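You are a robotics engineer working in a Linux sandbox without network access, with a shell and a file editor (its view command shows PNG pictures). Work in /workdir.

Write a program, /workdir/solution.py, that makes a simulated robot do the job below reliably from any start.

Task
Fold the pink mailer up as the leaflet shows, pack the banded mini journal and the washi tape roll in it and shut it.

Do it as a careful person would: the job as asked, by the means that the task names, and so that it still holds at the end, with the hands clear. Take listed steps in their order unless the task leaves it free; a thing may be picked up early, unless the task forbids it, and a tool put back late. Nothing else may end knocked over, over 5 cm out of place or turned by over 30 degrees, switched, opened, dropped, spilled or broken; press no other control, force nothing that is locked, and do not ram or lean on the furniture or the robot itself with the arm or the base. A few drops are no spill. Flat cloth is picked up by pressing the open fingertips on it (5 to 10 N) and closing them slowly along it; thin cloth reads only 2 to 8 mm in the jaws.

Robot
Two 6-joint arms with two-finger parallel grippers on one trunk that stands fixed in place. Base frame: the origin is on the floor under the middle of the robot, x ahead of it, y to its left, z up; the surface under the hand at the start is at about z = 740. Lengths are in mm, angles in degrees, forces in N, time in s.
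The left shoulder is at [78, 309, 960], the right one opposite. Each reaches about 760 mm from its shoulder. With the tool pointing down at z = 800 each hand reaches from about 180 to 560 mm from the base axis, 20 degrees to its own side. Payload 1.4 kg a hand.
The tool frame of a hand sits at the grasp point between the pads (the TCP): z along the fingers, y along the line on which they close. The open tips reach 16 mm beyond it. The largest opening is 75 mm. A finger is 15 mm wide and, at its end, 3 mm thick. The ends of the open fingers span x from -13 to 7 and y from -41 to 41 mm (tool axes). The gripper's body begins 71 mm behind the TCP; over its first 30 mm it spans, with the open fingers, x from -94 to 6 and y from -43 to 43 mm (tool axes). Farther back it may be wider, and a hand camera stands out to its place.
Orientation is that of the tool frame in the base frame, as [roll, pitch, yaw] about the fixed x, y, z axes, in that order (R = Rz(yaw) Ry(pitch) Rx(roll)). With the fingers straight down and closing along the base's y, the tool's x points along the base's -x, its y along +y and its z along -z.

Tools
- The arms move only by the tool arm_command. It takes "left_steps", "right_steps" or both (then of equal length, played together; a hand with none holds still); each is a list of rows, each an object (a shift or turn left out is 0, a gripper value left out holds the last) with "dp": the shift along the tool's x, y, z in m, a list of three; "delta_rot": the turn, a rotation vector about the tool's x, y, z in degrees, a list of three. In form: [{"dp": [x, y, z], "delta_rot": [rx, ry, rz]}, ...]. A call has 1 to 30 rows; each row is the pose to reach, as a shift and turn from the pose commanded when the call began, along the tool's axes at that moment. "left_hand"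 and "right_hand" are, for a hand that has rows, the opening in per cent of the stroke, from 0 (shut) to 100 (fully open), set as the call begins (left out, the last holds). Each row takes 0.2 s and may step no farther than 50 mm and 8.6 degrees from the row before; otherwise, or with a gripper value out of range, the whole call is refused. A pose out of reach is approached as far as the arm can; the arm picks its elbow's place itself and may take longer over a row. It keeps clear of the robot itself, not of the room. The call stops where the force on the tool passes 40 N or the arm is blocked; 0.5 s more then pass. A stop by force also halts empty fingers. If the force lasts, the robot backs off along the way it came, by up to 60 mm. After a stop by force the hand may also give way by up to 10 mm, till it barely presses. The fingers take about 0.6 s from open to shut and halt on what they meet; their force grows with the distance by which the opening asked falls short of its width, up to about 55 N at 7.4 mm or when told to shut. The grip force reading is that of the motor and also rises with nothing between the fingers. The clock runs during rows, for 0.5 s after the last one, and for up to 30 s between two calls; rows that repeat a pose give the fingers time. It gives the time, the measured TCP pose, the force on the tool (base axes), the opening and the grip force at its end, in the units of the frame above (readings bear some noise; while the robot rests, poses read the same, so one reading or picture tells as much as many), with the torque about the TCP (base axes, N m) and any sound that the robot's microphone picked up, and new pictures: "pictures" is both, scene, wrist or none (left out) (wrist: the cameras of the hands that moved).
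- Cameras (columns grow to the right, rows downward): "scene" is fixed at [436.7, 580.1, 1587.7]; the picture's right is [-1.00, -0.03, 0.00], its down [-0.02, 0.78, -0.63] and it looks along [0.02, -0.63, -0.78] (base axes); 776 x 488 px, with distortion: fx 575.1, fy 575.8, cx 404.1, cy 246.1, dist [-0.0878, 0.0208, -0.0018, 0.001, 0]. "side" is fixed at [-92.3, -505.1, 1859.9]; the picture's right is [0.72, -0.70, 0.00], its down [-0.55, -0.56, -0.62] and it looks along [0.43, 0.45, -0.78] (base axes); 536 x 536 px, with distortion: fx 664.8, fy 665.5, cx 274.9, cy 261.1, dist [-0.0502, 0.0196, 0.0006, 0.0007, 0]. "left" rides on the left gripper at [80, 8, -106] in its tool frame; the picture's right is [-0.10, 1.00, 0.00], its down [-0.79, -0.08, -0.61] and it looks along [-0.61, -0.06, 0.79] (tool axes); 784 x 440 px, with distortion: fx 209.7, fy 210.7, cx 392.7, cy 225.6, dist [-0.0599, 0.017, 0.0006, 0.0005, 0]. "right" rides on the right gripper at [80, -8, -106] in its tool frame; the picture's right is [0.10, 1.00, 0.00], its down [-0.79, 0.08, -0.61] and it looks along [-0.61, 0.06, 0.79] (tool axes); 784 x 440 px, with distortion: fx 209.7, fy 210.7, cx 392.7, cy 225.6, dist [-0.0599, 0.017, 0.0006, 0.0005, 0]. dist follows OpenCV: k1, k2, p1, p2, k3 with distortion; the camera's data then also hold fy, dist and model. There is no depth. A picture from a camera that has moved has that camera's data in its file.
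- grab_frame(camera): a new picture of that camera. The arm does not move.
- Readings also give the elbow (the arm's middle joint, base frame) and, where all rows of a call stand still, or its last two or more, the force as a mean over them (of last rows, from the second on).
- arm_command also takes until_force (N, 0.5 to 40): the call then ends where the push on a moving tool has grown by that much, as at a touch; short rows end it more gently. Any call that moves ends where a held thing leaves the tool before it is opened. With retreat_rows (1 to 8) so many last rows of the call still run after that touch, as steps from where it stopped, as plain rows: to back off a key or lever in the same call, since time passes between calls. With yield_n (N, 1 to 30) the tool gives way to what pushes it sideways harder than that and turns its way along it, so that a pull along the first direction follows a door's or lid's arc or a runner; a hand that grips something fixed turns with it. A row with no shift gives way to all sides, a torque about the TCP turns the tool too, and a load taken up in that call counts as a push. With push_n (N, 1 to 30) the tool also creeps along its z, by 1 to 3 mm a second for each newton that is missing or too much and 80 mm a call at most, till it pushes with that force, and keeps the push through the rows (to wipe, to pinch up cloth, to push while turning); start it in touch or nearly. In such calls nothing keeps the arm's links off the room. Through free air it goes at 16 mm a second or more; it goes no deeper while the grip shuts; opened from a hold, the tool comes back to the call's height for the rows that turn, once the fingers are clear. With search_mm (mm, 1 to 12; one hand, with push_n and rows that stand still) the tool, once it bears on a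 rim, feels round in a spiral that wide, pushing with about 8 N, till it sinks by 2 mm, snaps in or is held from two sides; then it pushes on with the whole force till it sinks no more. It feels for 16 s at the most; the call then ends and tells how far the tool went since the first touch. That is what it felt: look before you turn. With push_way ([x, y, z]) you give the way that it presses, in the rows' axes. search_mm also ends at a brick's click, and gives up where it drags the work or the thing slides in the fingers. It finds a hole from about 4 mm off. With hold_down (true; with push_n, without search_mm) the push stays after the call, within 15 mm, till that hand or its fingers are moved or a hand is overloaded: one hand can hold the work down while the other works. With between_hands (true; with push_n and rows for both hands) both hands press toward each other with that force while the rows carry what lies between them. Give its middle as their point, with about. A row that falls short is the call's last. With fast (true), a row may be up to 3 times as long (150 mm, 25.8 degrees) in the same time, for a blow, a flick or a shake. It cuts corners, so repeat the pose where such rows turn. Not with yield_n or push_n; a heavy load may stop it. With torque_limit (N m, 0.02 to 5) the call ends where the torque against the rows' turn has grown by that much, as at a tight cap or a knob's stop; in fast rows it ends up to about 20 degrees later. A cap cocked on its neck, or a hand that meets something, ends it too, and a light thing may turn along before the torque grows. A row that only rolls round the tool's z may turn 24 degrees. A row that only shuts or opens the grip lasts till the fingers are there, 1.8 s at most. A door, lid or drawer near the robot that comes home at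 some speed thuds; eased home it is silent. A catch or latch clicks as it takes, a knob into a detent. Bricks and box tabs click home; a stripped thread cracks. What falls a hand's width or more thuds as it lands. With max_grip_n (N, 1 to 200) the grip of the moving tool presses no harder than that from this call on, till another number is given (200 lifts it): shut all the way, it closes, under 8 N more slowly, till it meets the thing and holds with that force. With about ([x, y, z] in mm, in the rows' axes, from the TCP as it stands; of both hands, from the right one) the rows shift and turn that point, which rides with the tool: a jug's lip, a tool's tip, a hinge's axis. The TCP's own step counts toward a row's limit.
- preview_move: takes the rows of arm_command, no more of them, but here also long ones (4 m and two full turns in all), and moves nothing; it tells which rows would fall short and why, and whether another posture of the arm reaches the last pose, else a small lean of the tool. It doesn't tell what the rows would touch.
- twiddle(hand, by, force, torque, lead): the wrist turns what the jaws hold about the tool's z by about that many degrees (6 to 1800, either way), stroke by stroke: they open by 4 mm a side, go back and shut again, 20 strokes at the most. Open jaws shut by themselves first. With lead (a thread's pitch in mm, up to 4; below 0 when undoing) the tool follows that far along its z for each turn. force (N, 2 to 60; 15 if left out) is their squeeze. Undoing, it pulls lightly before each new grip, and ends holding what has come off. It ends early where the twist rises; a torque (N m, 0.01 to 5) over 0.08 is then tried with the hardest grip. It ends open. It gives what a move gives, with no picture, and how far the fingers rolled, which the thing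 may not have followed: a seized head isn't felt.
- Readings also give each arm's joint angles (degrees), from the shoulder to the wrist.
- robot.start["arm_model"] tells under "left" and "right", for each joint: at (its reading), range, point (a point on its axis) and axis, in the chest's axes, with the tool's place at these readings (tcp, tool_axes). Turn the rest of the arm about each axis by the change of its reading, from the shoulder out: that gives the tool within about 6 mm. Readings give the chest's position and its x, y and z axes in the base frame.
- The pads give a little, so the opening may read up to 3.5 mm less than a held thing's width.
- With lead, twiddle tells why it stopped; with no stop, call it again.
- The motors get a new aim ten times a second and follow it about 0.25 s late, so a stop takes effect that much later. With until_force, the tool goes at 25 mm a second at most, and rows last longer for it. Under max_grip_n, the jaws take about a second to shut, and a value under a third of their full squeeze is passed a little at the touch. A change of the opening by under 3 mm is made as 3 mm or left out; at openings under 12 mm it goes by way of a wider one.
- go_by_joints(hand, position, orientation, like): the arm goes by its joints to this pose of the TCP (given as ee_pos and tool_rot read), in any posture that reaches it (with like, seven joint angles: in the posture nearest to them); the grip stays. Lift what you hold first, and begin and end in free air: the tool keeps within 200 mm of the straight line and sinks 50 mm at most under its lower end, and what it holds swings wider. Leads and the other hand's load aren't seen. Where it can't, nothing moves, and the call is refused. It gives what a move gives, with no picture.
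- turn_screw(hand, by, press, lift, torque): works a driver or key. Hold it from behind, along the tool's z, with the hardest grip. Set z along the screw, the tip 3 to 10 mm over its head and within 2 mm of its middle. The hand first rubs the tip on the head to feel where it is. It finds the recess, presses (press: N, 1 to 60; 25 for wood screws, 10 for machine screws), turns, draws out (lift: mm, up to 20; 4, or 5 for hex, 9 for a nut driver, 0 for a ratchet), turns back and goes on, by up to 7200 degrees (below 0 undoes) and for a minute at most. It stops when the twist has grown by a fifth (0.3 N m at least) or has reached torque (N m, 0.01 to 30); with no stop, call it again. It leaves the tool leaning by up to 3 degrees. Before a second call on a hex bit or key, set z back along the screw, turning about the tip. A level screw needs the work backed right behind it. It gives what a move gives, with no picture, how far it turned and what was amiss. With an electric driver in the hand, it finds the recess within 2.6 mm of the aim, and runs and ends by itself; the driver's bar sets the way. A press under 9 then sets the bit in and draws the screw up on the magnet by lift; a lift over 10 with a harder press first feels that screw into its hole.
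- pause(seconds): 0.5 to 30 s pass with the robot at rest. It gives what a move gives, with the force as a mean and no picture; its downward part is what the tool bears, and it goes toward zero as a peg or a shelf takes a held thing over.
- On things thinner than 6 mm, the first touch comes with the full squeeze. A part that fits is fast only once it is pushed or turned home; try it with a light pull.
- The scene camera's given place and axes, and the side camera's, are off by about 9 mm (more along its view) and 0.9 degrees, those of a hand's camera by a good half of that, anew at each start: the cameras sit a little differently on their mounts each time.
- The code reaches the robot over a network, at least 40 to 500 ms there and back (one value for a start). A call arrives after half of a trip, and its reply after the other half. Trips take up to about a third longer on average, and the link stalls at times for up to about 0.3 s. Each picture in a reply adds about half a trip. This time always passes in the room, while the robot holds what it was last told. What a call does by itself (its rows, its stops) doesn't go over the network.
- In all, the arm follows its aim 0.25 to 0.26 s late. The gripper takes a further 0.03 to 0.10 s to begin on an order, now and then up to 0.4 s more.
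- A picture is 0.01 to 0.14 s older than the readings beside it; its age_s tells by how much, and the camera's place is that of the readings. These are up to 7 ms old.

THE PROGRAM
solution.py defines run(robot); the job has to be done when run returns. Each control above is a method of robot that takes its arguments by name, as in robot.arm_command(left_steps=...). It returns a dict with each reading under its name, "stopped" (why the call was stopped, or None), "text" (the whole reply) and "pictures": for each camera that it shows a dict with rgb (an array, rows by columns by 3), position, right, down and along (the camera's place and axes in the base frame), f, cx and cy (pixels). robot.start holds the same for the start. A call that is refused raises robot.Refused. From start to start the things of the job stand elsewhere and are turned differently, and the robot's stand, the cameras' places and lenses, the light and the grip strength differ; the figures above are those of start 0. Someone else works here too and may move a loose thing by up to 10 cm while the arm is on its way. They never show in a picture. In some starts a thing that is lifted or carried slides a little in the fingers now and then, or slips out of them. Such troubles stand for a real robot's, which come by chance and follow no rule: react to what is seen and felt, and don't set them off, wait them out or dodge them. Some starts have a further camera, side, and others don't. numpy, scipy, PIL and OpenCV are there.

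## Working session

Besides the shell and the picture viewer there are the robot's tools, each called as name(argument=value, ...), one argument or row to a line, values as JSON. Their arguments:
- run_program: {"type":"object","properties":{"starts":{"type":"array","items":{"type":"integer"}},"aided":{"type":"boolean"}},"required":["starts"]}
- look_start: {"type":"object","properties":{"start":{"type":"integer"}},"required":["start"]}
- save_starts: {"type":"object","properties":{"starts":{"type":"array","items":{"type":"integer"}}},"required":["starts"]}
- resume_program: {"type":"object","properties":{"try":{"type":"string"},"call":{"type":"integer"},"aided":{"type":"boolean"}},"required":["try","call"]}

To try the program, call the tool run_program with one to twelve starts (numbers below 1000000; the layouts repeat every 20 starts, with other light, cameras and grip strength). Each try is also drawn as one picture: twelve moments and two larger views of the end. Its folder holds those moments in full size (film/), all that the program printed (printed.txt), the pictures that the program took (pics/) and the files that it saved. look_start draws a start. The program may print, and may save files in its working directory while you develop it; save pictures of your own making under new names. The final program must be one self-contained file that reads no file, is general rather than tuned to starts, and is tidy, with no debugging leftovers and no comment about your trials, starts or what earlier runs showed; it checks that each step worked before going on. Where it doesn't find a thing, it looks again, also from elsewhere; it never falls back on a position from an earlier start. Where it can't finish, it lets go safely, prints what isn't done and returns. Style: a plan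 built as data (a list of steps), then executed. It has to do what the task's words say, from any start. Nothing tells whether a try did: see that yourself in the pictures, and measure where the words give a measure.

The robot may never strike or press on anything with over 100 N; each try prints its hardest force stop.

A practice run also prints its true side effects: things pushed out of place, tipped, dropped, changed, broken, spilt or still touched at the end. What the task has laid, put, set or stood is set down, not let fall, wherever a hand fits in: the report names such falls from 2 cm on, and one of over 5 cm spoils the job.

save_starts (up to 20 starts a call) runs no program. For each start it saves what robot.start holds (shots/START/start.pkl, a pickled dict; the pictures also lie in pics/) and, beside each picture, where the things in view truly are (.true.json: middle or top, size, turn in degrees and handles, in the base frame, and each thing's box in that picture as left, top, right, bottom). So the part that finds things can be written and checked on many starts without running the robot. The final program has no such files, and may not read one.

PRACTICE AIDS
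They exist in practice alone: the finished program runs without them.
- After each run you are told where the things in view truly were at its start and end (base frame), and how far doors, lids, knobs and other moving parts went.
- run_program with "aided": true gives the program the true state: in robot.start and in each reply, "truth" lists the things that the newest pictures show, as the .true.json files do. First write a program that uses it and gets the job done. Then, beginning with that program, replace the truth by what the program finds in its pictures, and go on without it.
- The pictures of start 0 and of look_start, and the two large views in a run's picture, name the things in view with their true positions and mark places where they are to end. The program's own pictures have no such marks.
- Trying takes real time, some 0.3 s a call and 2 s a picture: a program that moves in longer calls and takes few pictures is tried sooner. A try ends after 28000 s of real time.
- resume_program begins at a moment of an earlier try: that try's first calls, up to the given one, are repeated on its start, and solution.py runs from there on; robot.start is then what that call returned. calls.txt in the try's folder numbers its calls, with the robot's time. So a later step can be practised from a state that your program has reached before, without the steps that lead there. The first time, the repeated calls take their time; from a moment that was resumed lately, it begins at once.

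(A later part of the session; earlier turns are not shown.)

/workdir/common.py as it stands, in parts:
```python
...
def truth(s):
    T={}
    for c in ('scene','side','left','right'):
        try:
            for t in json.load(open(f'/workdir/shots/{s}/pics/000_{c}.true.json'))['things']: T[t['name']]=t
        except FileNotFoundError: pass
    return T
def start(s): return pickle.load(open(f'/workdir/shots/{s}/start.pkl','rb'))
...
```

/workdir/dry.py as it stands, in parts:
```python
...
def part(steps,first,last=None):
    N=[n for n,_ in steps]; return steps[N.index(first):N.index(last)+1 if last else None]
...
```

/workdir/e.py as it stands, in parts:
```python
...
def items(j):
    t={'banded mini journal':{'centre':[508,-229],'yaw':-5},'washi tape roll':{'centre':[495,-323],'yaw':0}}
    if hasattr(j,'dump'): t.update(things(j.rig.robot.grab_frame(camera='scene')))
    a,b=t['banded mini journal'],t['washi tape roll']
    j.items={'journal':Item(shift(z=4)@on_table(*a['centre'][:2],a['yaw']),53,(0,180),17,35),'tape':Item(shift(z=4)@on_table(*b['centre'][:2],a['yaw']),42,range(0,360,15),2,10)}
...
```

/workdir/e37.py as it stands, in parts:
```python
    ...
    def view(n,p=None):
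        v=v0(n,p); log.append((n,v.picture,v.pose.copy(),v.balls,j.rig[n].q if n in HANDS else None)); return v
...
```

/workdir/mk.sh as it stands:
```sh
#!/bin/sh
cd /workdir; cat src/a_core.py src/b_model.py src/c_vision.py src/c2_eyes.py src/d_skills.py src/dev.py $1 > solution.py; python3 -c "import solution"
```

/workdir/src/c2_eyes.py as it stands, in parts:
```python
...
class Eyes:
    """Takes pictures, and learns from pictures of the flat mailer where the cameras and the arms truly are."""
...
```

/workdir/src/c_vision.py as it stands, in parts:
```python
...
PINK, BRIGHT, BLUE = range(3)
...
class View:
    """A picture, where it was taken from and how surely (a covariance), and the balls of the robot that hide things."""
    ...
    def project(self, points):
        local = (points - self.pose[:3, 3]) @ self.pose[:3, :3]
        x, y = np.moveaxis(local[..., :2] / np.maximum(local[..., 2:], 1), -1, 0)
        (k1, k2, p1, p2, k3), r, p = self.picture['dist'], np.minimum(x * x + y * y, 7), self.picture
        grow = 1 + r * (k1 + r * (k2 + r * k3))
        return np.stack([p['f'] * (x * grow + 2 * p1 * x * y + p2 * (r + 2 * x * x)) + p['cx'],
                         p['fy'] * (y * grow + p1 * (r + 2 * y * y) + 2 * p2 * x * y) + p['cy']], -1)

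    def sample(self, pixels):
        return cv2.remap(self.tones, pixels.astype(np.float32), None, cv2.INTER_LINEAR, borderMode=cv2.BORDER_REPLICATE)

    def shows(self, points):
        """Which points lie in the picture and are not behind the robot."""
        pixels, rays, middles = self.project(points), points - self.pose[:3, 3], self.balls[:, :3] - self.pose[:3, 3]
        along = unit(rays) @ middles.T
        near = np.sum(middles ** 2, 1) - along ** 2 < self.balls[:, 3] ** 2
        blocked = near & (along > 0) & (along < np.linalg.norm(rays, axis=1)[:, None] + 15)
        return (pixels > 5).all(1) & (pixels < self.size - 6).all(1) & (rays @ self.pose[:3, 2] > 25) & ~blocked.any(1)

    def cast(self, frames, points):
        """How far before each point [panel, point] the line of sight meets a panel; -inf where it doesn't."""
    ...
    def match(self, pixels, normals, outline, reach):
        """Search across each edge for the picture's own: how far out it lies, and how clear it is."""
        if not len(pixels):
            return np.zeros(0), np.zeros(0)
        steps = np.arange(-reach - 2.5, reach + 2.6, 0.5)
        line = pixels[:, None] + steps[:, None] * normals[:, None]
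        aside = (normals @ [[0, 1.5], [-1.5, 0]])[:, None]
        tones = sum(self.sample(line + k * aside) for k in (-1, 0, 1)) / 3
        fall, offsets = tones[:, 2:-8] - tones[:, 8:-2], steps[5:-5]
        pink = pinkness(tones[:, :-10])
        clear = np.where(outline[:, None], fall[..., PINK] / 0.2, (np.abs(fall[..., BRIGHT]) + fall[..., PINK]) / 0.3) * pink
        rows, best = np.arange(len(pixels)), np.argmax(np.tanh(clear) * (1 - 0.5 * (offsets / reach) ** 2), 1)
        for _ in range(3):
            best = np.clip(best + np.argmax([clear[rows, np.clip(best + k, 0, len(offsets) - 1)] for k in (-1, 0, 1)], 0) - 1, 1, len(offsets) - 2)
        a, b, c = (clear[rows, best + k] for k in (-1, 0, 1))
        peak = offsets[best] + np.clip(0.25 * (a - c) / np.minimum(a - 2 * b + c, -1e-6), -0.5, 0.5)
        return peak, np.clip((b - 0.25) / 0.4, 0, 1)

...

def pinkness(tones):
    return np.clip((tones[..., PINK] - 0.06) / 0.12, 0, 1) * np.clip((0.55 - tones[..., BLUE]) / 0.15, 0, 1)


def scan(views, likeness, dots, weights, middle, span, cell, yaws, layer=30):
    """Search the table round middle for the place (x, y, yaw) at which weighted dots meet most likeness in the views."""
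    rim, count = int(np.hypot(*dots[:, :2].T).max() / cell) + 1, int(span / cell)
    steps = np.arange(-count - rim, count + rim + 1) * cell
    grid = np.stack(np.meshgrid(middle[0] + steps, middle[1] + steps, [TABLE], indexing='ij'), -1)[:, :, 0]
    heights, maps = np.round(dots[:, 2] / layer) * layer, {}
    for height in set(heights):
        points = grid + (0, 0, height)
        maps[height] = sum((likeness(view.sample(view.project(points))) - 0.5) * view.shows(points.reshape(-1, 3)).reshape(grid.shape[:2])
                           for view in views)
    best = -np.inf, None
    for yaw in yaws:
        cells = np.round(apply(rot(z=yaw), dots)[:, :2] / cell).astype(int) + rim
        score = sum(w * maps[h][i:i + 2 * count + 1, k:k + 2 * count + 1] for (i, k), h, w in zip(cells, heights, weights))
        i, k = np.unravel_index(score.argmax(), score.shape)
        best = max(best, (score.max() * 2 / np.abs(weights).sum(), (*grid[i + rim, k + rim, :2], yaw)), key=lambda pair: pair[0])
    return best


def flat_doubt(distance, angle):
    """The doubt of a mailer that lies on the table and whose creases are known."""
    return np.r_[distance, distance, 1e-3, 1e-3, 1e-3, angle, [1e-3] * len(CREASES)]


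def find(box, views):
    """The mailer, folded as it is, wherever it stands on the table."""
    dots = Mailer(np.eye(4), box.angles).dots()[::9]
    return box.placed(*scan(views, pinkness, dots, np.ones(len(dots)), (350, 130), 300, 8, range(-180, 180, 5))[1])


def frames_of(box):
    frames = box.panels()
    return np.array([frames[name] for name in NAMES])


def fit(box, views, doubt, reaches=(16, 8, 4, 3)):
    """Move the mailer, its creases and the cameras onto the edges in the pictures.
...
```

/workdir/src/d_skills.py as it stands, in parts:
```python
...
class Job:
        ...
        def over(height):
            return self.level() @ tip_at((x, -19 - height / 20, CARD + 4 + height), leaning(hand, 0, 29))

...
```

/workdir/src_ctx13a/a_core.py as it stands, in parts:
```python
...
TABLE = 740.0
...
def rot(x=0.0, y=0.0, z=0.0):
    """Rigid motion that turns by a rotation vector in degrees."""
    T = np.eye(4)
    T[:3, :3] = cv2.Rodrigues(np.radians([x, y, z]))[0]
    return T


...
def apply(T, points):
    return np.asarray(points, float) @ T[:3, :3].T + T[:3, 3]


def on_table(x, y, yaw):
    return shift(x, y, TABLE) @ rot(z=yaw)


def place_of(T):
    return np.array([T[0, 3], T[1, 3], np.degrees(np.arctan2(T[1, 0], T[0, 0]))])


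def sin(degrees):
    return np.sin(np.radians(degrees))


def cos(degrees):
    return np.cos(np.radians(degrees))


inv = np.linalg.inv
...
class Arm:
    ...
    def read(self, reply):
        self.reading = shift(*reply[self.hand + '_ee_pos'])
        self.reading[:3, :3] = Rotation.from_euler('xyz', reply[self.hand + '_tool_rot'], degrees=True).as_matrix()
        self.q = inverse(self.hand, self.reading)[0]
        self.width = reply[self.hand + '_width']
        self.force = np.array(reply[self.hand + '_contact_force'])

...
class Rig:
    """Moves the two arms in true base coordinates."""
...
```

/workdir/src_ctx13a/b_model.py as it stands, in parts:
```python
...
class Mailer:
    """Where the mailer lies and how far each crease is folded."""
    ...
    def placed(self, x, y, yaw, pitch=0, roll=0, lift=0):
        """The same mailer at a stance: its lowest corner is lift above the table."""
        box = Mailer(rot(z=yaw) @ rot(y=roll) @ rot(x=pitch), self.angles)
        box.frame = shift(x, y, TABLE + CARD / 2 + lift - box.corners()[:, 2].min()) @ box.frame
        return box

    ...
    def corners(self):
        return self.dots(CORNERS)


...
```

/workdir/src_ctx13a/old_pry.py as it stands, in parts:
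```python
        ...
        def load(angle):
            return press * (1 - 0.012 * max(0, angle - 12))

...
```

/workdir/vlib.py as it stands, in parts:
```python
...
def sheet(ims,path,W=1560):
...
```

View /workdir/v/m.png

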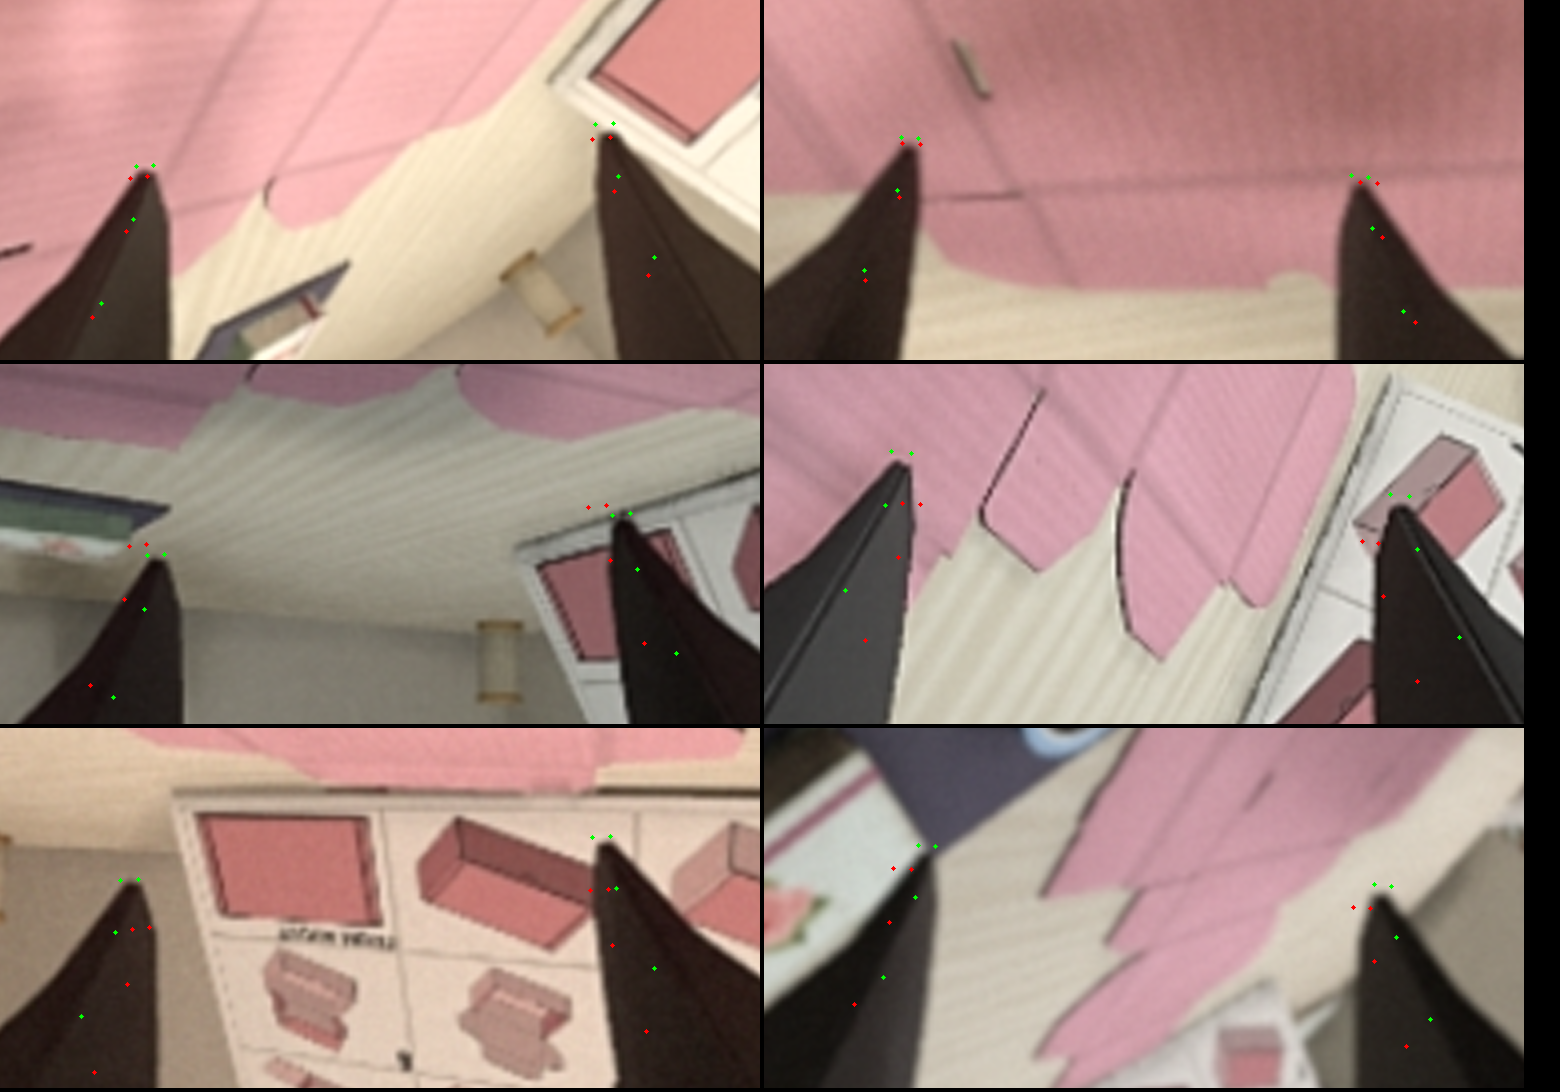

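View /workdir/v/m2.png

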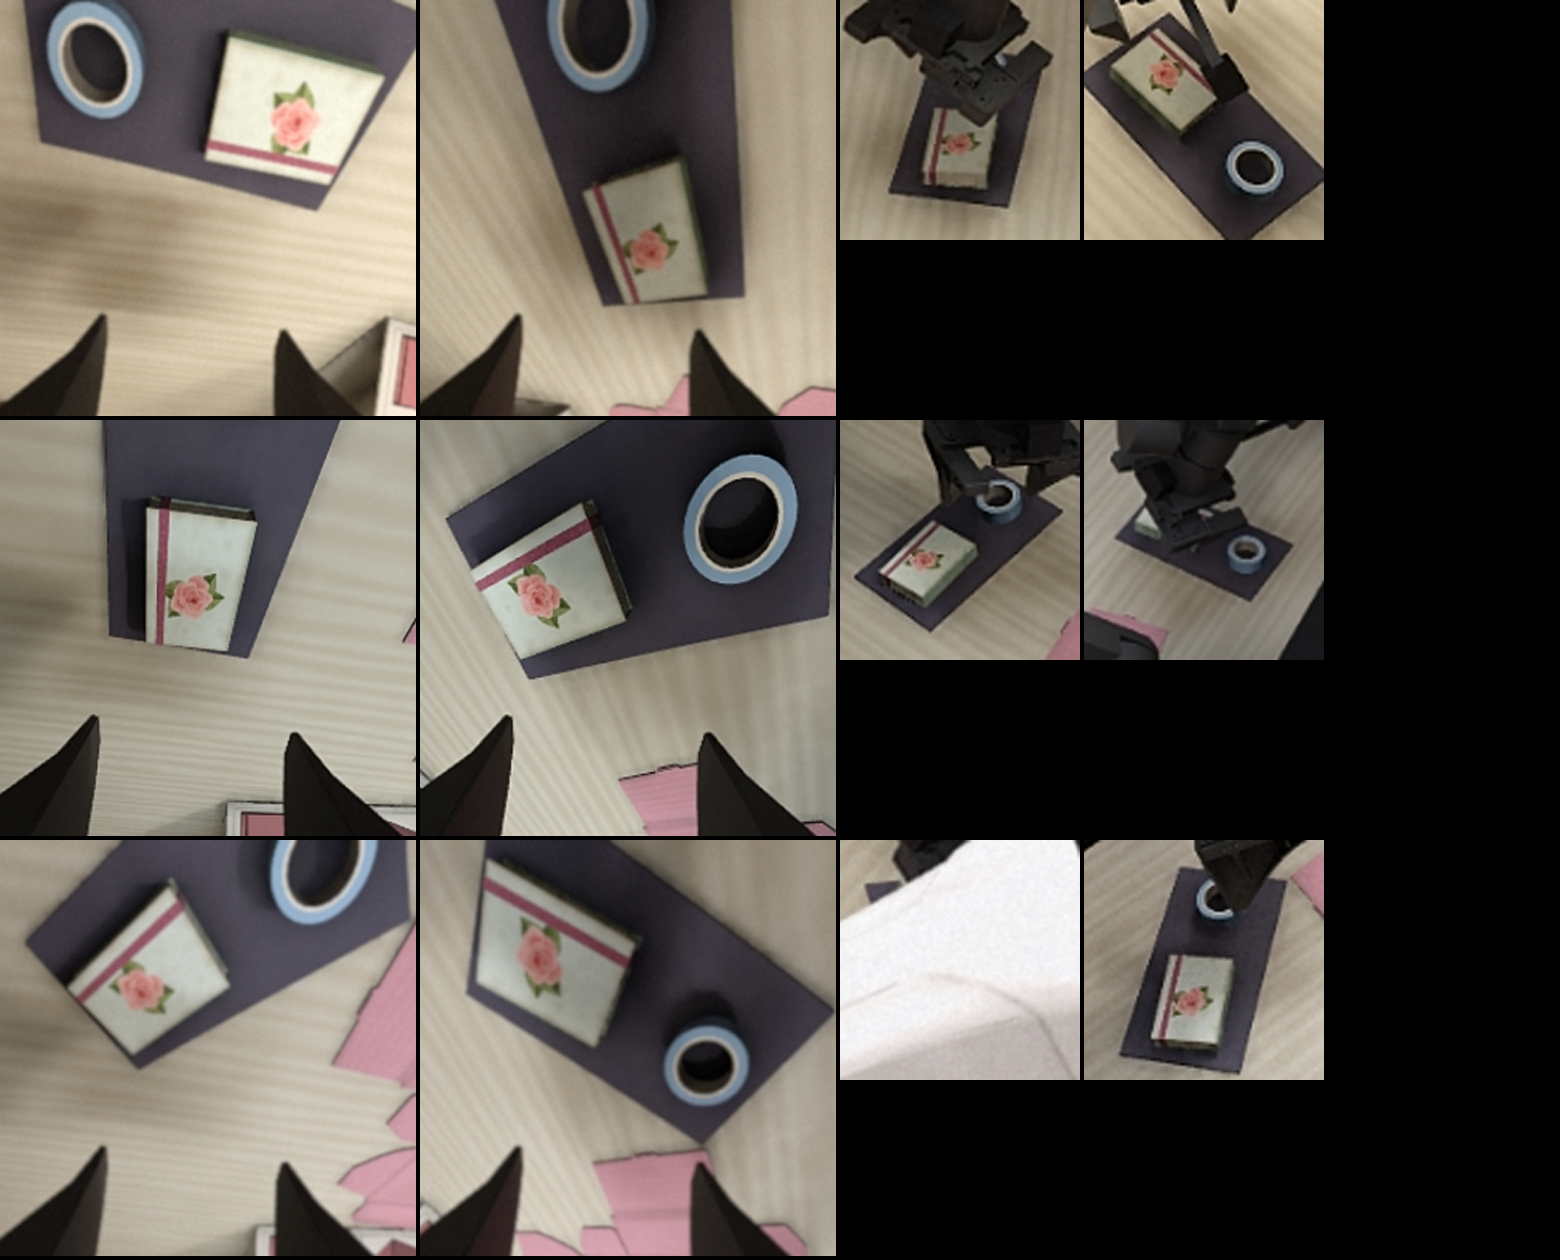

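```bash
cd /workdir
cat > w4.py <<'E'
from vlib import *
ims=[]
for s in (0,13,16):
    d=pickle.load(open('runs/114_start%d/cal.pkl'%s,'rb')); T=d['truth']; t=T['pink mailer']; G=d['box']@inv(on_table(*t['centre'][:2],t['yaw']))
    for n,pic,pose,balls,q in d['log'][d['n0']:][:2]:
        v=View(pic,pose,np.eye(6),balls)
        for nm,r in (('banded mini journal',45),('washi tape roll',25)):
            c=T[nm]; F=G@on_table(*c['centre'][:2],c['yaw']); g=np.arange(-r,r+.1,0.5); P=apply(F,np.stack(np.meshgrid(g,-g,[20.]),-1)[:,:,0]); uv=v.project(P).astype(np.float32)
            im=cv2.remap(pic['rgb'][...,::-1].copy(),uv,None,cv2.INTER_LINEAR); to=v.sample(uv)
            if r==45: cv2.rectangle(im,(90-53,90-74),(90+53,90+74),(0,255,255),1); print(s,'white',to[40,100],'rose',to[90,90],'band',to[40,40:140][to[40,40:140,0].argmax()],(to[40,40:140,0].argmax()-50)/2,'board',to[90,170],to[90,10])
            else: cv2.circle(im,(50,50),42,(0,255,255),1); print('   tape',to[50,50+37],to[50,50-37],'core',to[50,50+29])
            ims.append(im)
sheet(ims,'v/m.png',900)
E
python3 w4.py
```

```text
0 white [-0.02  0.11  0.1 ] rose [ 0.17 -0.06 -0.21] band [ 0.3  -0.36 -0.18] 20.0 board [ 0.09 -0.77  0.19] [ 0.09 -0.82  0.19]
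   tape [-0.03 -0.35  0.4 ] [ 0.   -0.14  0.15] core [-0.01 -0.17  0.26]
0 white [-0.03 -0.24  0.03] rose [ 0.23 -0.54 -0.41] band [ 0.28 -0.81 -0.29] 20.5 board [ 0.11 -1.37  0.09] [ 0.09 -1.36  0.14]
   tape [-0.04 -0.89  0.43] [ 0.   -0.38  0.09] core [-0.02 -0.4   0.34]
13 white [-0.02 -0.02  0.05] rose [ 0.17 -0.09 -0.24] band [ 0.38 -0.63 -0.29] 16.5 board [ 0.11 -1.18  0.16] [ 0.08 -0.83  0.22]
   tape [ 0.1  -0.71  0.24] [ 0.08 -0.81  0.23] core [ 0.09 -0.71  0.23]
13 white [-0.02  0.16  0.11] rose [ 0.18 -0.14 -0.26] band [ 0.37 -0.38 -0.2 ] 16.5 board [ 0.1  -1.11  0.27] [ 0.1  -0.99  0.15]
   tape [-0.03 -0.22  0.35] [-0.03 -0.21  0.42] core [-0.01 -1.59 -0.22]
16 white [-0.02  0.14  0.1 ] rose [ 0.25 -0.05 -0.32] band [ 0.35 -0.44 -0.2 ] 18.5 board [ 0.11 -0.84  0.27] [ 0.04 -0.32  0.1 ]
   tape [-0.03  0.23  0.45] [ 0.07 -0.87  0.28] core [0.01 0.07 0.15]
16 white [-0.03 -0.02  0.1 ] rose [ 0.28 -0.46 -0.42] band [ 0.39 -0.61 -0.23] 18.0 board [ 0.12 -1.33  0.23] [ 0.01 -0.11  0.03]
   tape [-0.02 -0.19  0.34] [-0.03 -0.21  0.38] core [ 0.01 -0.54  0.03]
```

View /workdir/v/m.png

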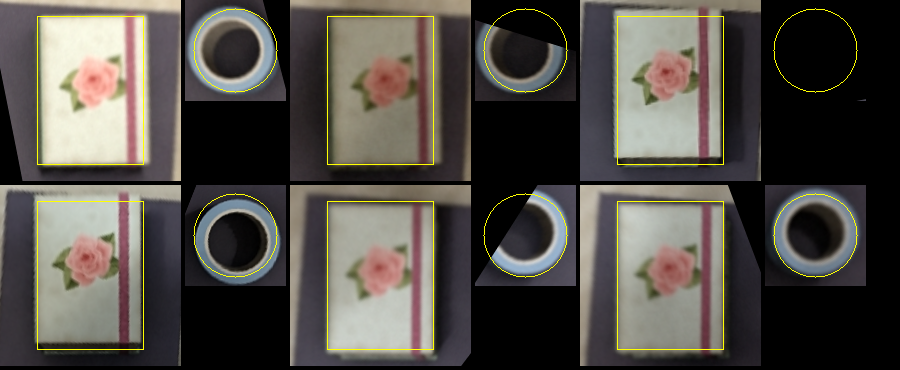

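```bash
cd /workdir; python3 - <<'E'
s=open('src/c_vision.py').read()
s=s.replace('''def pinkness(tones):
    return np.clip((tones[..., PINK] - 0.06) / 0.12, 0, 1) * np.clip((0.55 - tones[..., BLUE]) / 0.15, 0, 1)
''','''def ramp(values, none, full):
    return np.clip((values - none) / (full - none), 0, 1)


def pinkness(tones):
    return ramp(tones[..., PINK], 0.06, 0.18)


def sky_blue(tones):
    return ramp(tones[..., BLUE], 0.15, 0.3) * ramp(tones[..., PINK], 0.06, 0.02) * ramp(tones[..., BRIGHT], -1.2, -0.9)


def navy(tones):
    return ramp(tones[..., BRIGHT], -0.35, -0.65) * ramp(np.abs(tones[..., PINK] - 0.11), 0.1, 0.06) * ramp(tones[..., BLUE], -0.1, 0.05)
''')
s=s.replace('''def flat_doubt(''','''def ring(radius, x=0, y=0):
    return [(x + radius * cos(a), y + radius * sin(a)) for a in np.linspace(0, 360, 4 + int(radius), endpoint=False)]


def stripe(x, length=68):
    return [(x, y) for y in np.linspace(-length / 2, length / 2, 14)]


def frame_of(x, y):
    return stripe(-x, 2 * y) + stripe(x, 2 * y) + [p[::-1] for p in stripe(-y, 2 * x) + stripe(y, 2 * x)]


class Pattern:
    """How a thing's top looks: where it has a colour and where it has not, and under what turns it is sought."""

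    def __init__(self, likeness, has, lacks, yaws, cell):
        self.likeness, self.yaws, self.cell = likeness, yaws, cell
        self.dots = np.c_[has + lacks, np.zeros(len(has + lacks))]
        self.weights = np.r_[[1 / len(has)] * len(has), [-1 / len(lacks)] * len(lacks)]

    def seek(self, views, height, middle, span):
        """How clearly the views show it at this height, each adding up to 1, and its frame on the table."""
        dots = self.dots + (0, 0, height)
        _, place = scan(views, self.likeness, dots, self.weights, middle, span, self.cell, self.yaws, 1)
        score, place = scan(views, self.likeness, dots, self.weights, place, 8, 1, place[2] + np.arange(-6, 7, 1.5) * (len(self.yaws) > 1), 1)
        return score, on_table(*place)


PATTERNS = {
    'board': Pattern(navy, frame_of(46, 86) + frame_of(41, 80), frame_of(55, 95) + frame_of(61, 101), range(0, 180, 5), 4),
    'tape': Pattern(sky_blue, ring(18.3), ring(9) + ring(27), [0], 2),
    'journal': Pattern(pinkness, stripe(18.3) + ring(6, 2, 4.5), stripe(-18) + stripe(25) + ring(17, -2, 4.5)[3:-3], range(0, 360, 8), 2.5)}


def flat_doubt(''')
open('src/c_vision.py','w').write(s)
E
cat > w1.py <<'E'
from vlib import *
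import common
LAY=pickle.load(open('layouts.pkl','rb'))
class R: pass
for s in range(20):
  for side in (1,0):
    r=R(); r.start=common.start(s)
    if not side: del r.start['pictures']['side']
    rig=Rig(r); e=Eyes(rig); t0=time.time()
    V=[e.view(n,p) for n,p in r.start['pictures'].items()]; t=common.truth(s)['pink mailer']; tr=np.r_[t['centre'][:2],t['yaw']]
    b=find(Mailer(np.eye(4)),V); b,_=fit(b,V,flat_doubt(15,5),(24,16,8,4,3)); t0=time.time(); G=on_table(*tr)@inv(b.frame); o=[]
    for n,h in (('board',4),('tape',20),('journal',20)):
        sc,F=PATTERNS[n].seek(V,h,(400,-150),260); d=place_of(G@F)-np.r_[LAY[s][n],0][:3]; d[2]=(d[2]+90)%180-90 if n!='tape' else 0; o.append('%.1f %s'%(sc,d.round().astype(int)))
    print(s,*o,'%.1f'%(time.time()-t0),end=' | ' if side else '\n')
E
python3 w1.py
```

```text
0 3.0 [3 0 1] 2.0 [2 1 0] 2.0 [-229  294  -14] 2.2 | 0 2.3 [2 0 1] 1.1 [2 3 0] 1.6 [-238  223   29] 1.4
1 2.5 [-2  1  0] 2.2 [-1  0  0] 1.6 [-1 -1  0] 2.1 | 1 2.0 [-2  0  1] 1.8 [-1  0  0] 1.2 [-108  177   41] 1.7
2 2.7 [ 0  1 -1] 2.7 [-1  0  0] 3.3 [ 0 -1 -2] 2.1 | 2 1.9 [-3  2  0] 1.8 [ 0 -1  0] 2.4 [-1 -1 -2] 1.7
3 2.8 [-1  0  0] 2.6 [-1 -1  0] 2.8 [ 0 -1  1] 2.2 | 3 1.9 [0 1 0] 1.6 [-1 -1  0] 1.6 [-85 241 -81] 1.5
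4 3.0 [-2  1 -1] 2.6 [-2  0  0] 2.4 [271 184  -9] 2.1 | 4 2.2 [-2  2  0] 1.9 [-2  0  0] 1.8 [-1  0  1] 1.8
5 2.2 [-2  1  0] 2.4 [-2  1  0] 2.3 [217 252  46] 2.3 | 5 2.1 [-1  1  0] 2.4 [-1  1  0] 1.7 [216 253  46] 1.8
6 2.8 [-3 -3  0] 2.5 [-3 -1  0] 3.0 [-2 -1  0] 2.1 | 6 1.9 [-2 -3  0] 1.7 [-1 -1  0] 2.2 [-2 -2  0] 1.7
7 1.1 [ 1 -3  2] 1.0 [-5 13  0] 1.8 [-100  206   80] 2.2 | 7 1.2 [2 0 0] 1.3 [ 3 -2  0] 1.3 [-212  266   19] 1.7
8 2.9 [3 2 1] 3.7 [2 0 0] 1.9 [ 36 195 -44] 1.8 | 8 2.1 [2 1 2] 2.8 [ 3 -1  0] 1.6 [ 35 200 -20] 1.7
9 2.5 [ 0 -1  0] 2.6 [ 1 -1  0] 2.7 [ 1 -2  0] 2.1 | 9 1.7 [ 1  1 -1] 1.8 [3 0 0] 1.9 [ 2 -1  0] 1.8
10 3.0 [0 0 0] 2.6 [0 0 0] 2.5 [1 0 0] 2.3 | 10 2.0 [0 0 1] 1.6 [0 0 0] 1.5 [-1 -1 -1] 1.9
11 2.3 [0 1 0] 2.5 [0 0 0] 2.1 [-2  0  1] 2.4 | 11 2.0 [0 1 0] 2.4 [ 0 -1  0] 1.8 [-1  0  1] 1.8
12 2.1 [-2  0  1] 1.9 [1 1 0] 1.8 [ -9 197 -34] 2.2 | 12 1.8 [-1 -1  1] 1.7 [1 1 0] 1.7 [2 0 0] 1.7
13 2.5 [2 0 0] 2.7 [ 3 -1  0] 2.5 [1 0 0] 2.0 | 13 2.3 [ 1  0 -1] 2.7 [ 3 -1  0] 2.5 [2 0 0] 1.7
14 2.1 [-2  0  0] 1.9 [ 1 -2  0] 2.1 [-189  229   67] 2.1 | 14 1.5 [-1  1 -1] 1.4 [ 1 -2  0] 1.6 [-189  230   67] 1.6
15 3.2 [-2  1  0] 3.2 [-2 -1  0] 3.4 [-2 -1  0] 2.2 | 15 2.4 [-1  1  1] 2.5 [-2 -1  0] 2.4 [-2 -1  0] 2.0
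16 3.0 [-2  0 -1] 3.5 [-2  0  0] 2.8 [-1  0  0] 2.1 | 16 2.0 [-2  0  0] 2.6 [-1 -1  0] 1.6 [-91 257 -20] 1.8
17 2.5 [ 3 -1  1] 2.3 [ 4 -2  0] 2.2 [ 4 -1  0] 2.5 | 17 1.9 [3 0 1] 1.7 [ 3 -1  0] 1.6 [-88 305  18] 1.7
18 2.0 [1 2 1] 2.3 [2 0 0] 2.5 [ 2 -1  1] 2.2 | 18 1.3 [0 2 1] 1.5 [2 0 0] 1.7 [ 1  0 -1] 1.9
19 2.0 [ 0 -1 -1] 2.6 [-1 -1  0] 2.9 [-1 -3  0] 2.1 | 19 1.9 [ 0 -1  2] 2.5 [-1 -1  0] 2.5 [ 0 -2 -1] 1.6
```

```bash
cd /workdir; python3 - <<'E'
s=open('src/c_vision.py').read()
a=s.index("def scan("); b=s.index("def flat_doubt(")
s=s[:a]+'''def scan(views, likeness, parts, middle, span, cell, yaws):
    """Search the table round middle for a thing. Its parts are (sign, dots): dots that have its colour, or that lack it.
    Gives how well the views, each adding up to 1, bear out the weakest part at the best place, and that place."""
    dots = np.vstack([part for _, part in parts])
    rim, count = int(np.hypot(*dots[:, :2].T).max() / cell) + 1, int(span / cell)
    steps = np.arange(-count - rim, count + rim + 1) * cell
    grid = np.stack(np.meshgrid(middle[0] + steps, middle[1] + steps, [TABLE], indexing='ij'), -1)[:, :, 0]
    maps = {height: sum((2 * likeness(view.sample(view.project(grid + (0, 0, height)))) - 1)
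                        * view.shows(grid.reshape(-1, 3) + (0, 0, height)).reshape(grid.shape[:2]) for view in views)
            for height in set(dots[:, 2])}

    def agreement(part, yaw):
        cells = np.round(apply(rot(z=yaw), part)[:, :2] / cell).astype(int) + rim
        return sum(maps[height][i:i + 2 * count + 1, k:k + 2 * count + 1] for (i, k), height in zip(cells, part[:, 2])) / len(part)

    found = []
    for yaw in yaws:
        scores = np.array([sign * agreement(part, yaw) for sign, part in parts])
        score = (2 * scores.min(0) + scores.mean(0)) / 3
        i, k = np.unravel_index(score.argmax(), score.shape)
        found.append((score[i, k], (*grid[i + rim, k + rim, :2], yaw)))
    return max(found)


def ring(radius, x=0, y=0):
    return np.array([(x + radius * cos(a), y + radius * sin(a), 0) for a in np.linspace(0, 360, 4 + int(radius), endpoint=False)])


def line(*corners):
    return np.array([(*p, 0) for a, b in zip(corners, corners[1:]) for p in np.linspace(a, b, 10)])


def oblong(x, y):
    return line((-x, -y), (x, -y), (x, y), (-x, y), (-x, -y))


class Pattern:
    """How a thing's top looks, and how finely it has to be sought."""

    def __init__(self, likeness, parts, yaws, cell):
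        self.likeness, self.parts, self.yaws, self.cell = likeness, parts, yaws, cell

    def seek(self, views, height, middle, span):
        """How clearly the views show it at this height, and its frame on the table."""
        parts = [(sign, part + (0, 0, height)) for sign, part in self.parts]
        _, place = scan(views, self.likeness, parts, middle, span, self.cell, self.yaws)
        score, place = scan(views, self.likeness, parts, place, 8, 1, place[2] + np.arange(-6, 7, 1.5))
        return score, on_table(*place)


PATTERNS = {
    'board': Pattern(navy, [(1, oblong(46, 86)), (1, oblong(41, 80)), (-1, oblong(55, 95))], range(0, 180, 5), 4),
    'tape': Pattern(sky_blue, [(1, ring(18.3)), (-1, ring(9)), (-1, ring(27))], [0], 2),
    'journal': Pattern(pinkness, [(1, line((18.3, -33), (18.3, 33))), (1, ring(6, 2, 4.5)), (-1, line((-20, -30), (-20, 30))),
                                  (-1, line((-15, 24), (11, 24), (11, 33))), (-1, line((-15, -18), (11, -18), (11, -33)))], range(0, 360, 8), 2.5)}


'''+s[b:]
s=s.replace('''    return box.placed(*scan(views, pinkness, dots, np.ones(len(dots)), (350, 130), 300, 8, range(-180, 180, 5))[1])''','''    dots[:, 2] = np.round(dots[:, 2] / 30) * 30
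    return box.placed(*scan(views, pinkness, [(1, dots)], (350, 130), 300, 8, range(-180, 180, 5))[1])''')
s=s.replace("        line = pixels[:, None] + steps[:, None] * normals[:, None]","        across = pixels[:, None] + steps[:, None] * normals[:, None]").replace("self.sample(line + k * aside)","self.sample(across + k * aside)")
open('src/c_vision.py','w').write(s)
E
python3 w1.py
```

```text
0 2.4 [3 2 1] 1.7 [2 1 0] 1.3 [-213  127   34] 2.2 | 0 1.8 [3 1 1] 0.9 [2 2 0] 1.3 [-212  126   36] 1.5
1 2.1 [-2  0  1] 2.2 [-1  0  0] 1.3 [-172  211  -45] 2.1 | 1 1.7 [-3  0  1] 1.8 [-1  0  0] 1.3 [-171  209  -43] 1.6
2 2.4 [ 0  2 -1] 2.5 [-1  0  0] 2.5 [ 1 -1 -1] 2.0 | 2 1.7 [0 1 0] 1.8 [ 0 -1  0] 1.6 [ 0 -2 -2] 1.8
3 2.3 [-1  0  0] 2.5 [-1 -1  0] 2.6 [ 2 -1  0] 2.2 | 3 1.5 [0 2 0] 1.6 [-1 -1  0] 1.2 [-83 210 -62] 1.5
4 2.7 [-2  0 -1] 2.5 [-1 -1  0] 2.2 [267 245 -39] 1.7 | 4 2.0 [-1  2  0] 1.8 [-2  0  0] 1.7 [265 248 -39] 1.2
5 1.5 [-1  1  0] 2.1 [-2  1  0] 2.4 [213 251  47] 1.8 | 5 1.4 [-1  0  1] 2.1 [-1  1  0] 1.6 [212 252  50] 1.4
6 2.3 [-1 -1  2] 2.4 [-3  0  0] 2.7 [-2 -1  0] 2.0 | 6 1.6 [-2 -2  1] 1.6 [-2 -1  0] 2.0 [-2 -2  0] 1.5
7 0.7 [48 35 89] 0.6 [ 3 -4  0] 2.1 [-100  198   81] 2.2 | 7 0.7 [ 3 -1  2] 1.1 [ 4 -2  0] 1.1 [-99 195  81] 1.7
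8 2.5 [ 3  0 -1] 3.4 [2 1 0] 1.6 [ 41 192 -37] 2.1 | 8 1.8 [ 3 -1  0] 2.7 [4 0 0] 1.5 [ 40 194 -24] 1.4
9 2.1 [ 2 -2  1] 2.2 [ 1 -1  0] 2.4 [3 0 1] 2.0 | 9 1.3 [ 1 -1  3] 1.6 [ 2 -1  0] 1.6 [-52 129 -78] 1.6
10 2.5 [0 1 2] 2.6 [0 0 0] 1.4 [ 36 173 -28] 2.0 | 10 1.6 [-1  0  1] 1.6 [-1 -1  0] 1.0 [ 30 175 -29] 1.6
11 1.8 [0 1 2] 2.4 [0 0 0] 1.7 [-51  79  22] 2.1 | 11 1.7 [0 0 2] 2.2 [ 0 -1  0] 1.4 [-124   87  -78] 1.8
12 1.7 [0 1 0] 1.8 [2 2 0] 2.1 [ -9 187 -39] 1.9 | 12 1.5 [ 0  0 -1] 1.7 [1 2 0] 1.2 [ -9 187 -39] 1.5
13 2.0 [2 0 0] 2.6 [ 3 -1  0] 1.7 [264 181  67] 2.0 | 13 1.9 [2 0 1] 2.5 [2 0 0] 1.4 [-55 152 -37] 1.9
14 1.5 [-1 -1  1] 1.5 [ 1 -3  0] 1.8 [-80  94 -73] 2.6 | 14 1.1 [-1  0  1] 1.2 [ 2 -2  0] 1.5 [-78  88 -68] 1.6
15 2.9 [-1  1  1] 2.8 [-2 -1  0] 2.0 [-35 135 -27] 2.3 | 15 2.1 [-1  1  1] 2.4 [-3 -1  0] 1.4 [-38 131 -28] 1.6
16 2.7 [-2  0  0] 3.2 [-2  0  0] 2.3 [-2  2  0] 1.9 | 16 1.9 [-2  0 -2] 2.2 [-2  0  0] 1.2 [-2  1 -1] 1.6
17 2.1 [ 3 -1  1] 2.2 [ 4 -2  0] 1.2 [-39 222  74] 2.1 | 17 1.6 [ 4 -1  1] 1.6 [ 3 -1  0] 1.2 [-39 222  74] 1.7
18 1.4 [1 2 1] 1.9 [2 0 0] 1.6 [-140  110   -6] 2.0 | 18 0.9 [1 2 1] 1.3 [2 0 0] 1.2 [-137  109    9] 1.4
19 1.7 [-1  1  1] 2.3 [-1  0  0] 1.8 [  9  96 -42] 2.0 | 19 1.7 [ 0 -1  2] 2.2 [-1 -1  0] 1.5 [ 13  97 -31] 1.6
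```

```bash
cd /workdir; python3 - <<'E'
s=open('src/c_vision.py').read()
s=s.replace('''def sky_blue(tones):''','''def rosy(tones):
    return ramp(tones[..., PINK], 0.02, 0.13) * ramp(tones[..., BLUE], 0.1, -0.05)


def sky_blue(tones):''')
s=s.replace("'journal': Pattern(pinkness,","'journal': Pattern(rosy,")
s=s.replace('''def scan(views, likeness, parts, middle, span, cell, yaws):''','''def scan(views, likeness, parts, middle, span, cell, yaws, screen=None):''')
s=s.replace('''    Gives how well the views, each adding up to 1, bear out the weakest part at the best place, and that place."""''','''    Gives how well the views, each adding up to 1, bear out the weakest part at the best place, and that place.
    Whatever lies in line with the mailer screen is passed over."""''')
a=s.index("    maps = {height: sum("); b=s.index("    def agreement")
s=s[:a]+'''
    def evidence(view, points):
        shown = view.shows(points.reshape(-1, 3))
        if screen is not None:
            shown &= np.isinf(view.cast(frames_of(screen), points.reshape(-1, 3)).max(0))
        return (2 * likeness(view.sample(view.project(points))) - 1) * shown.reshape(points.shape[:2])

'''+s[b:]
s=s.replace("    found = []\n    for yaw","    maps, found = {height: sum(evidence(view, grid + (0, 0, height)) for view in views) for height in set(dots[:, 2])}, []\n    for yaw")
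s=s.replace("def seek(self, views, height, middle, span):","def seek(self, views, height, middle, span, screen=None):").replace("self.cell, self.yaws)","self.cell, self.yaws, screen)").replace("np.arange(-6, 7, 1.5))","np.arange(-6, 7, 1.5), screen)")
open('src/c_vision.py','w').write(s)
E
sed -i 's/(400,-150),260)/(400,-150),260,b)/' w1.py; python3 w1.py
```

```text
0 2.4 [3 2 1] 1.7 [2 1 0] 1.5 [2 1 2] 3.4 | 0 1.8 [3 1 1] 0.9 [2 2 0] 1.1 [2 2 2] 2.4
1 2.1 [-2  0  1] 2.2 [-1  0  0] 0.7 [-3  0  1] 2.9 | 1 1.7 [-3  0  1] 1.8 [-1  0  0] 0.6 [-4  0  1] 2.1
2 2.4 [ 0  2 -1] 2.5 [-1  0  0] 2.9 [ 2 -3 -1] 2.7 | 2 1.7 [0 1 0] 1.8 [ 0 -1  0] 2.0 [ 1 -3 -2] 2.2
3 2.3 [-1  0  0] 2.5 [-1 -1  0] 3.0 [ 1 -1  0] 2.8 | 3 1.5 [0 2 0] 1.6 [-1 -1  0] 2.0 [-1 -1  0] 2.2
4 2.7 [-2  0 -1] 2.5 [-1 -1  0] 2.1 [-2  2 -1] 2.8 | 4 2.0 [-1  2  0] 1.8 [-2  0  0] 1.8 [-1  1  1] 2.0
5 1.5 [-1  1  0] 2.1 [-2  1  0] 2.5 [211 252  47] 2.8 | 5 1.4 [-1  0  1] 2.1 [-1  1  0] 1.6 [211 254  49] 2.2
6 2.3 [-1 -1  2] 2.4 [-3  0  0] 3.1 [-2 -1  0] 2.3 | 6 1.6 [-2 -2  1] 1.6 [-2 -1  0] 2.1 [-2 -2  0] 2.2
7 0.7 [48 35 89] 0.6 [ 3 -4  0] 1.5 [174 256 -29] 2.8 | 7 0.7 [ 3 -1  2] 1.1 [ 4 -2  0] 1.0 [177 257 -30] 1.9
8 2.5 [ 3  0 -1] 3.4 [2 1 0] 2.1 [ 2 -2  0] 2.5 | 8 1.8 [ 3 -1  0] 2.7 [4 0 0] 1.4 [ 2  0 -1] 2.0
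9 2.1 [ 2 -2  1] 2.2 [ 1 -1  0] 2.8 [4 1 1] 2.8 | 9 1.3 [ 1 -1  3] 1.6 [ 2 -1  0] 2.0 [4 0 2] 1.9
10 2.5 [0 1 2] 2.6 [0 0 0] 1.9 [ 0 -1  0] 2.3 | 10 1.6 [-1  0  1] 1.6 [-1 -1  0] 0.8 [-1 -2  1] 2.0
11 1.8 [0 1 2] 2.4 [0 0 0] 1.3 [-4 -1  1] 2.8 | 11 1.7 [0 0 2] 2.2 [ 0 -1  0] 1.4 [-3 -2  1] 2.1
12 1.7 [0 1 0] 1.8 [2 2 0] 1.8 [1 0 1] 2.5 | 12 1.5 [ 0  0 -1] 1.7 [1 2 0] 1.8 [1 0 0] 1.9
13 2.0 [2 0 0] 2.6 [ 3 -1  0] 2.5 [0 0 0] 2.5 | 13 1.9 [2 0 1] 2.5 [2 0 0] 2.5 [1 0 2] 1.9
14 1.5 [-1 -1  1] 1.5 [ 1 -3  0] 0.5 [-152  159  -71] 2.6 | 14 1.1 [-1  0  1] 1.2 [ 2 -2  0] 0.3 [-143  154  -61] 1.9
15 2.9 [-1  1  1] 2.8 [-2 -1  0] 3.7 [-4 -4  0] 2.7 | 15 2.1 [-1  1  1] 2.4 [-3 -1  0] 2.7 [-4 -4  0] 2.0
16 2.7 [-2  0  0] 3.2 [-2  0  0] 2.4 [-3  3  3] 2.5 | 16 1.8 [-2  0 -2] 2.2 [-2  0  0] 1.3 [-3  4  3] 1.9
17 2.1 [ 3 -1  1] 2.2 [ 4 -2  0] 2.2 [3 2 0] 2.5 | 17 1.6 [ 4 -1  1] 1.6 [ 3 -1  0] 1.8 [ 3 -4  0] 2.2
18 1.4 [1 2 1] 1.9 [2 0 0] 2.6 [3 0 1] 2.8 | 18 0.9 [1 2 1] 1.3 [2 0 0] 1.6 [ 0 -1  1] 2.0
19 1.7 [-1  1  1] 2.3 [-1  0  0] 1.8 [419 179  86] 2.7 | 19 1.7 [ 0 -1  2] 2.2 [-1 -1  0] 2.0 [-2 -1  0] 2.0
```

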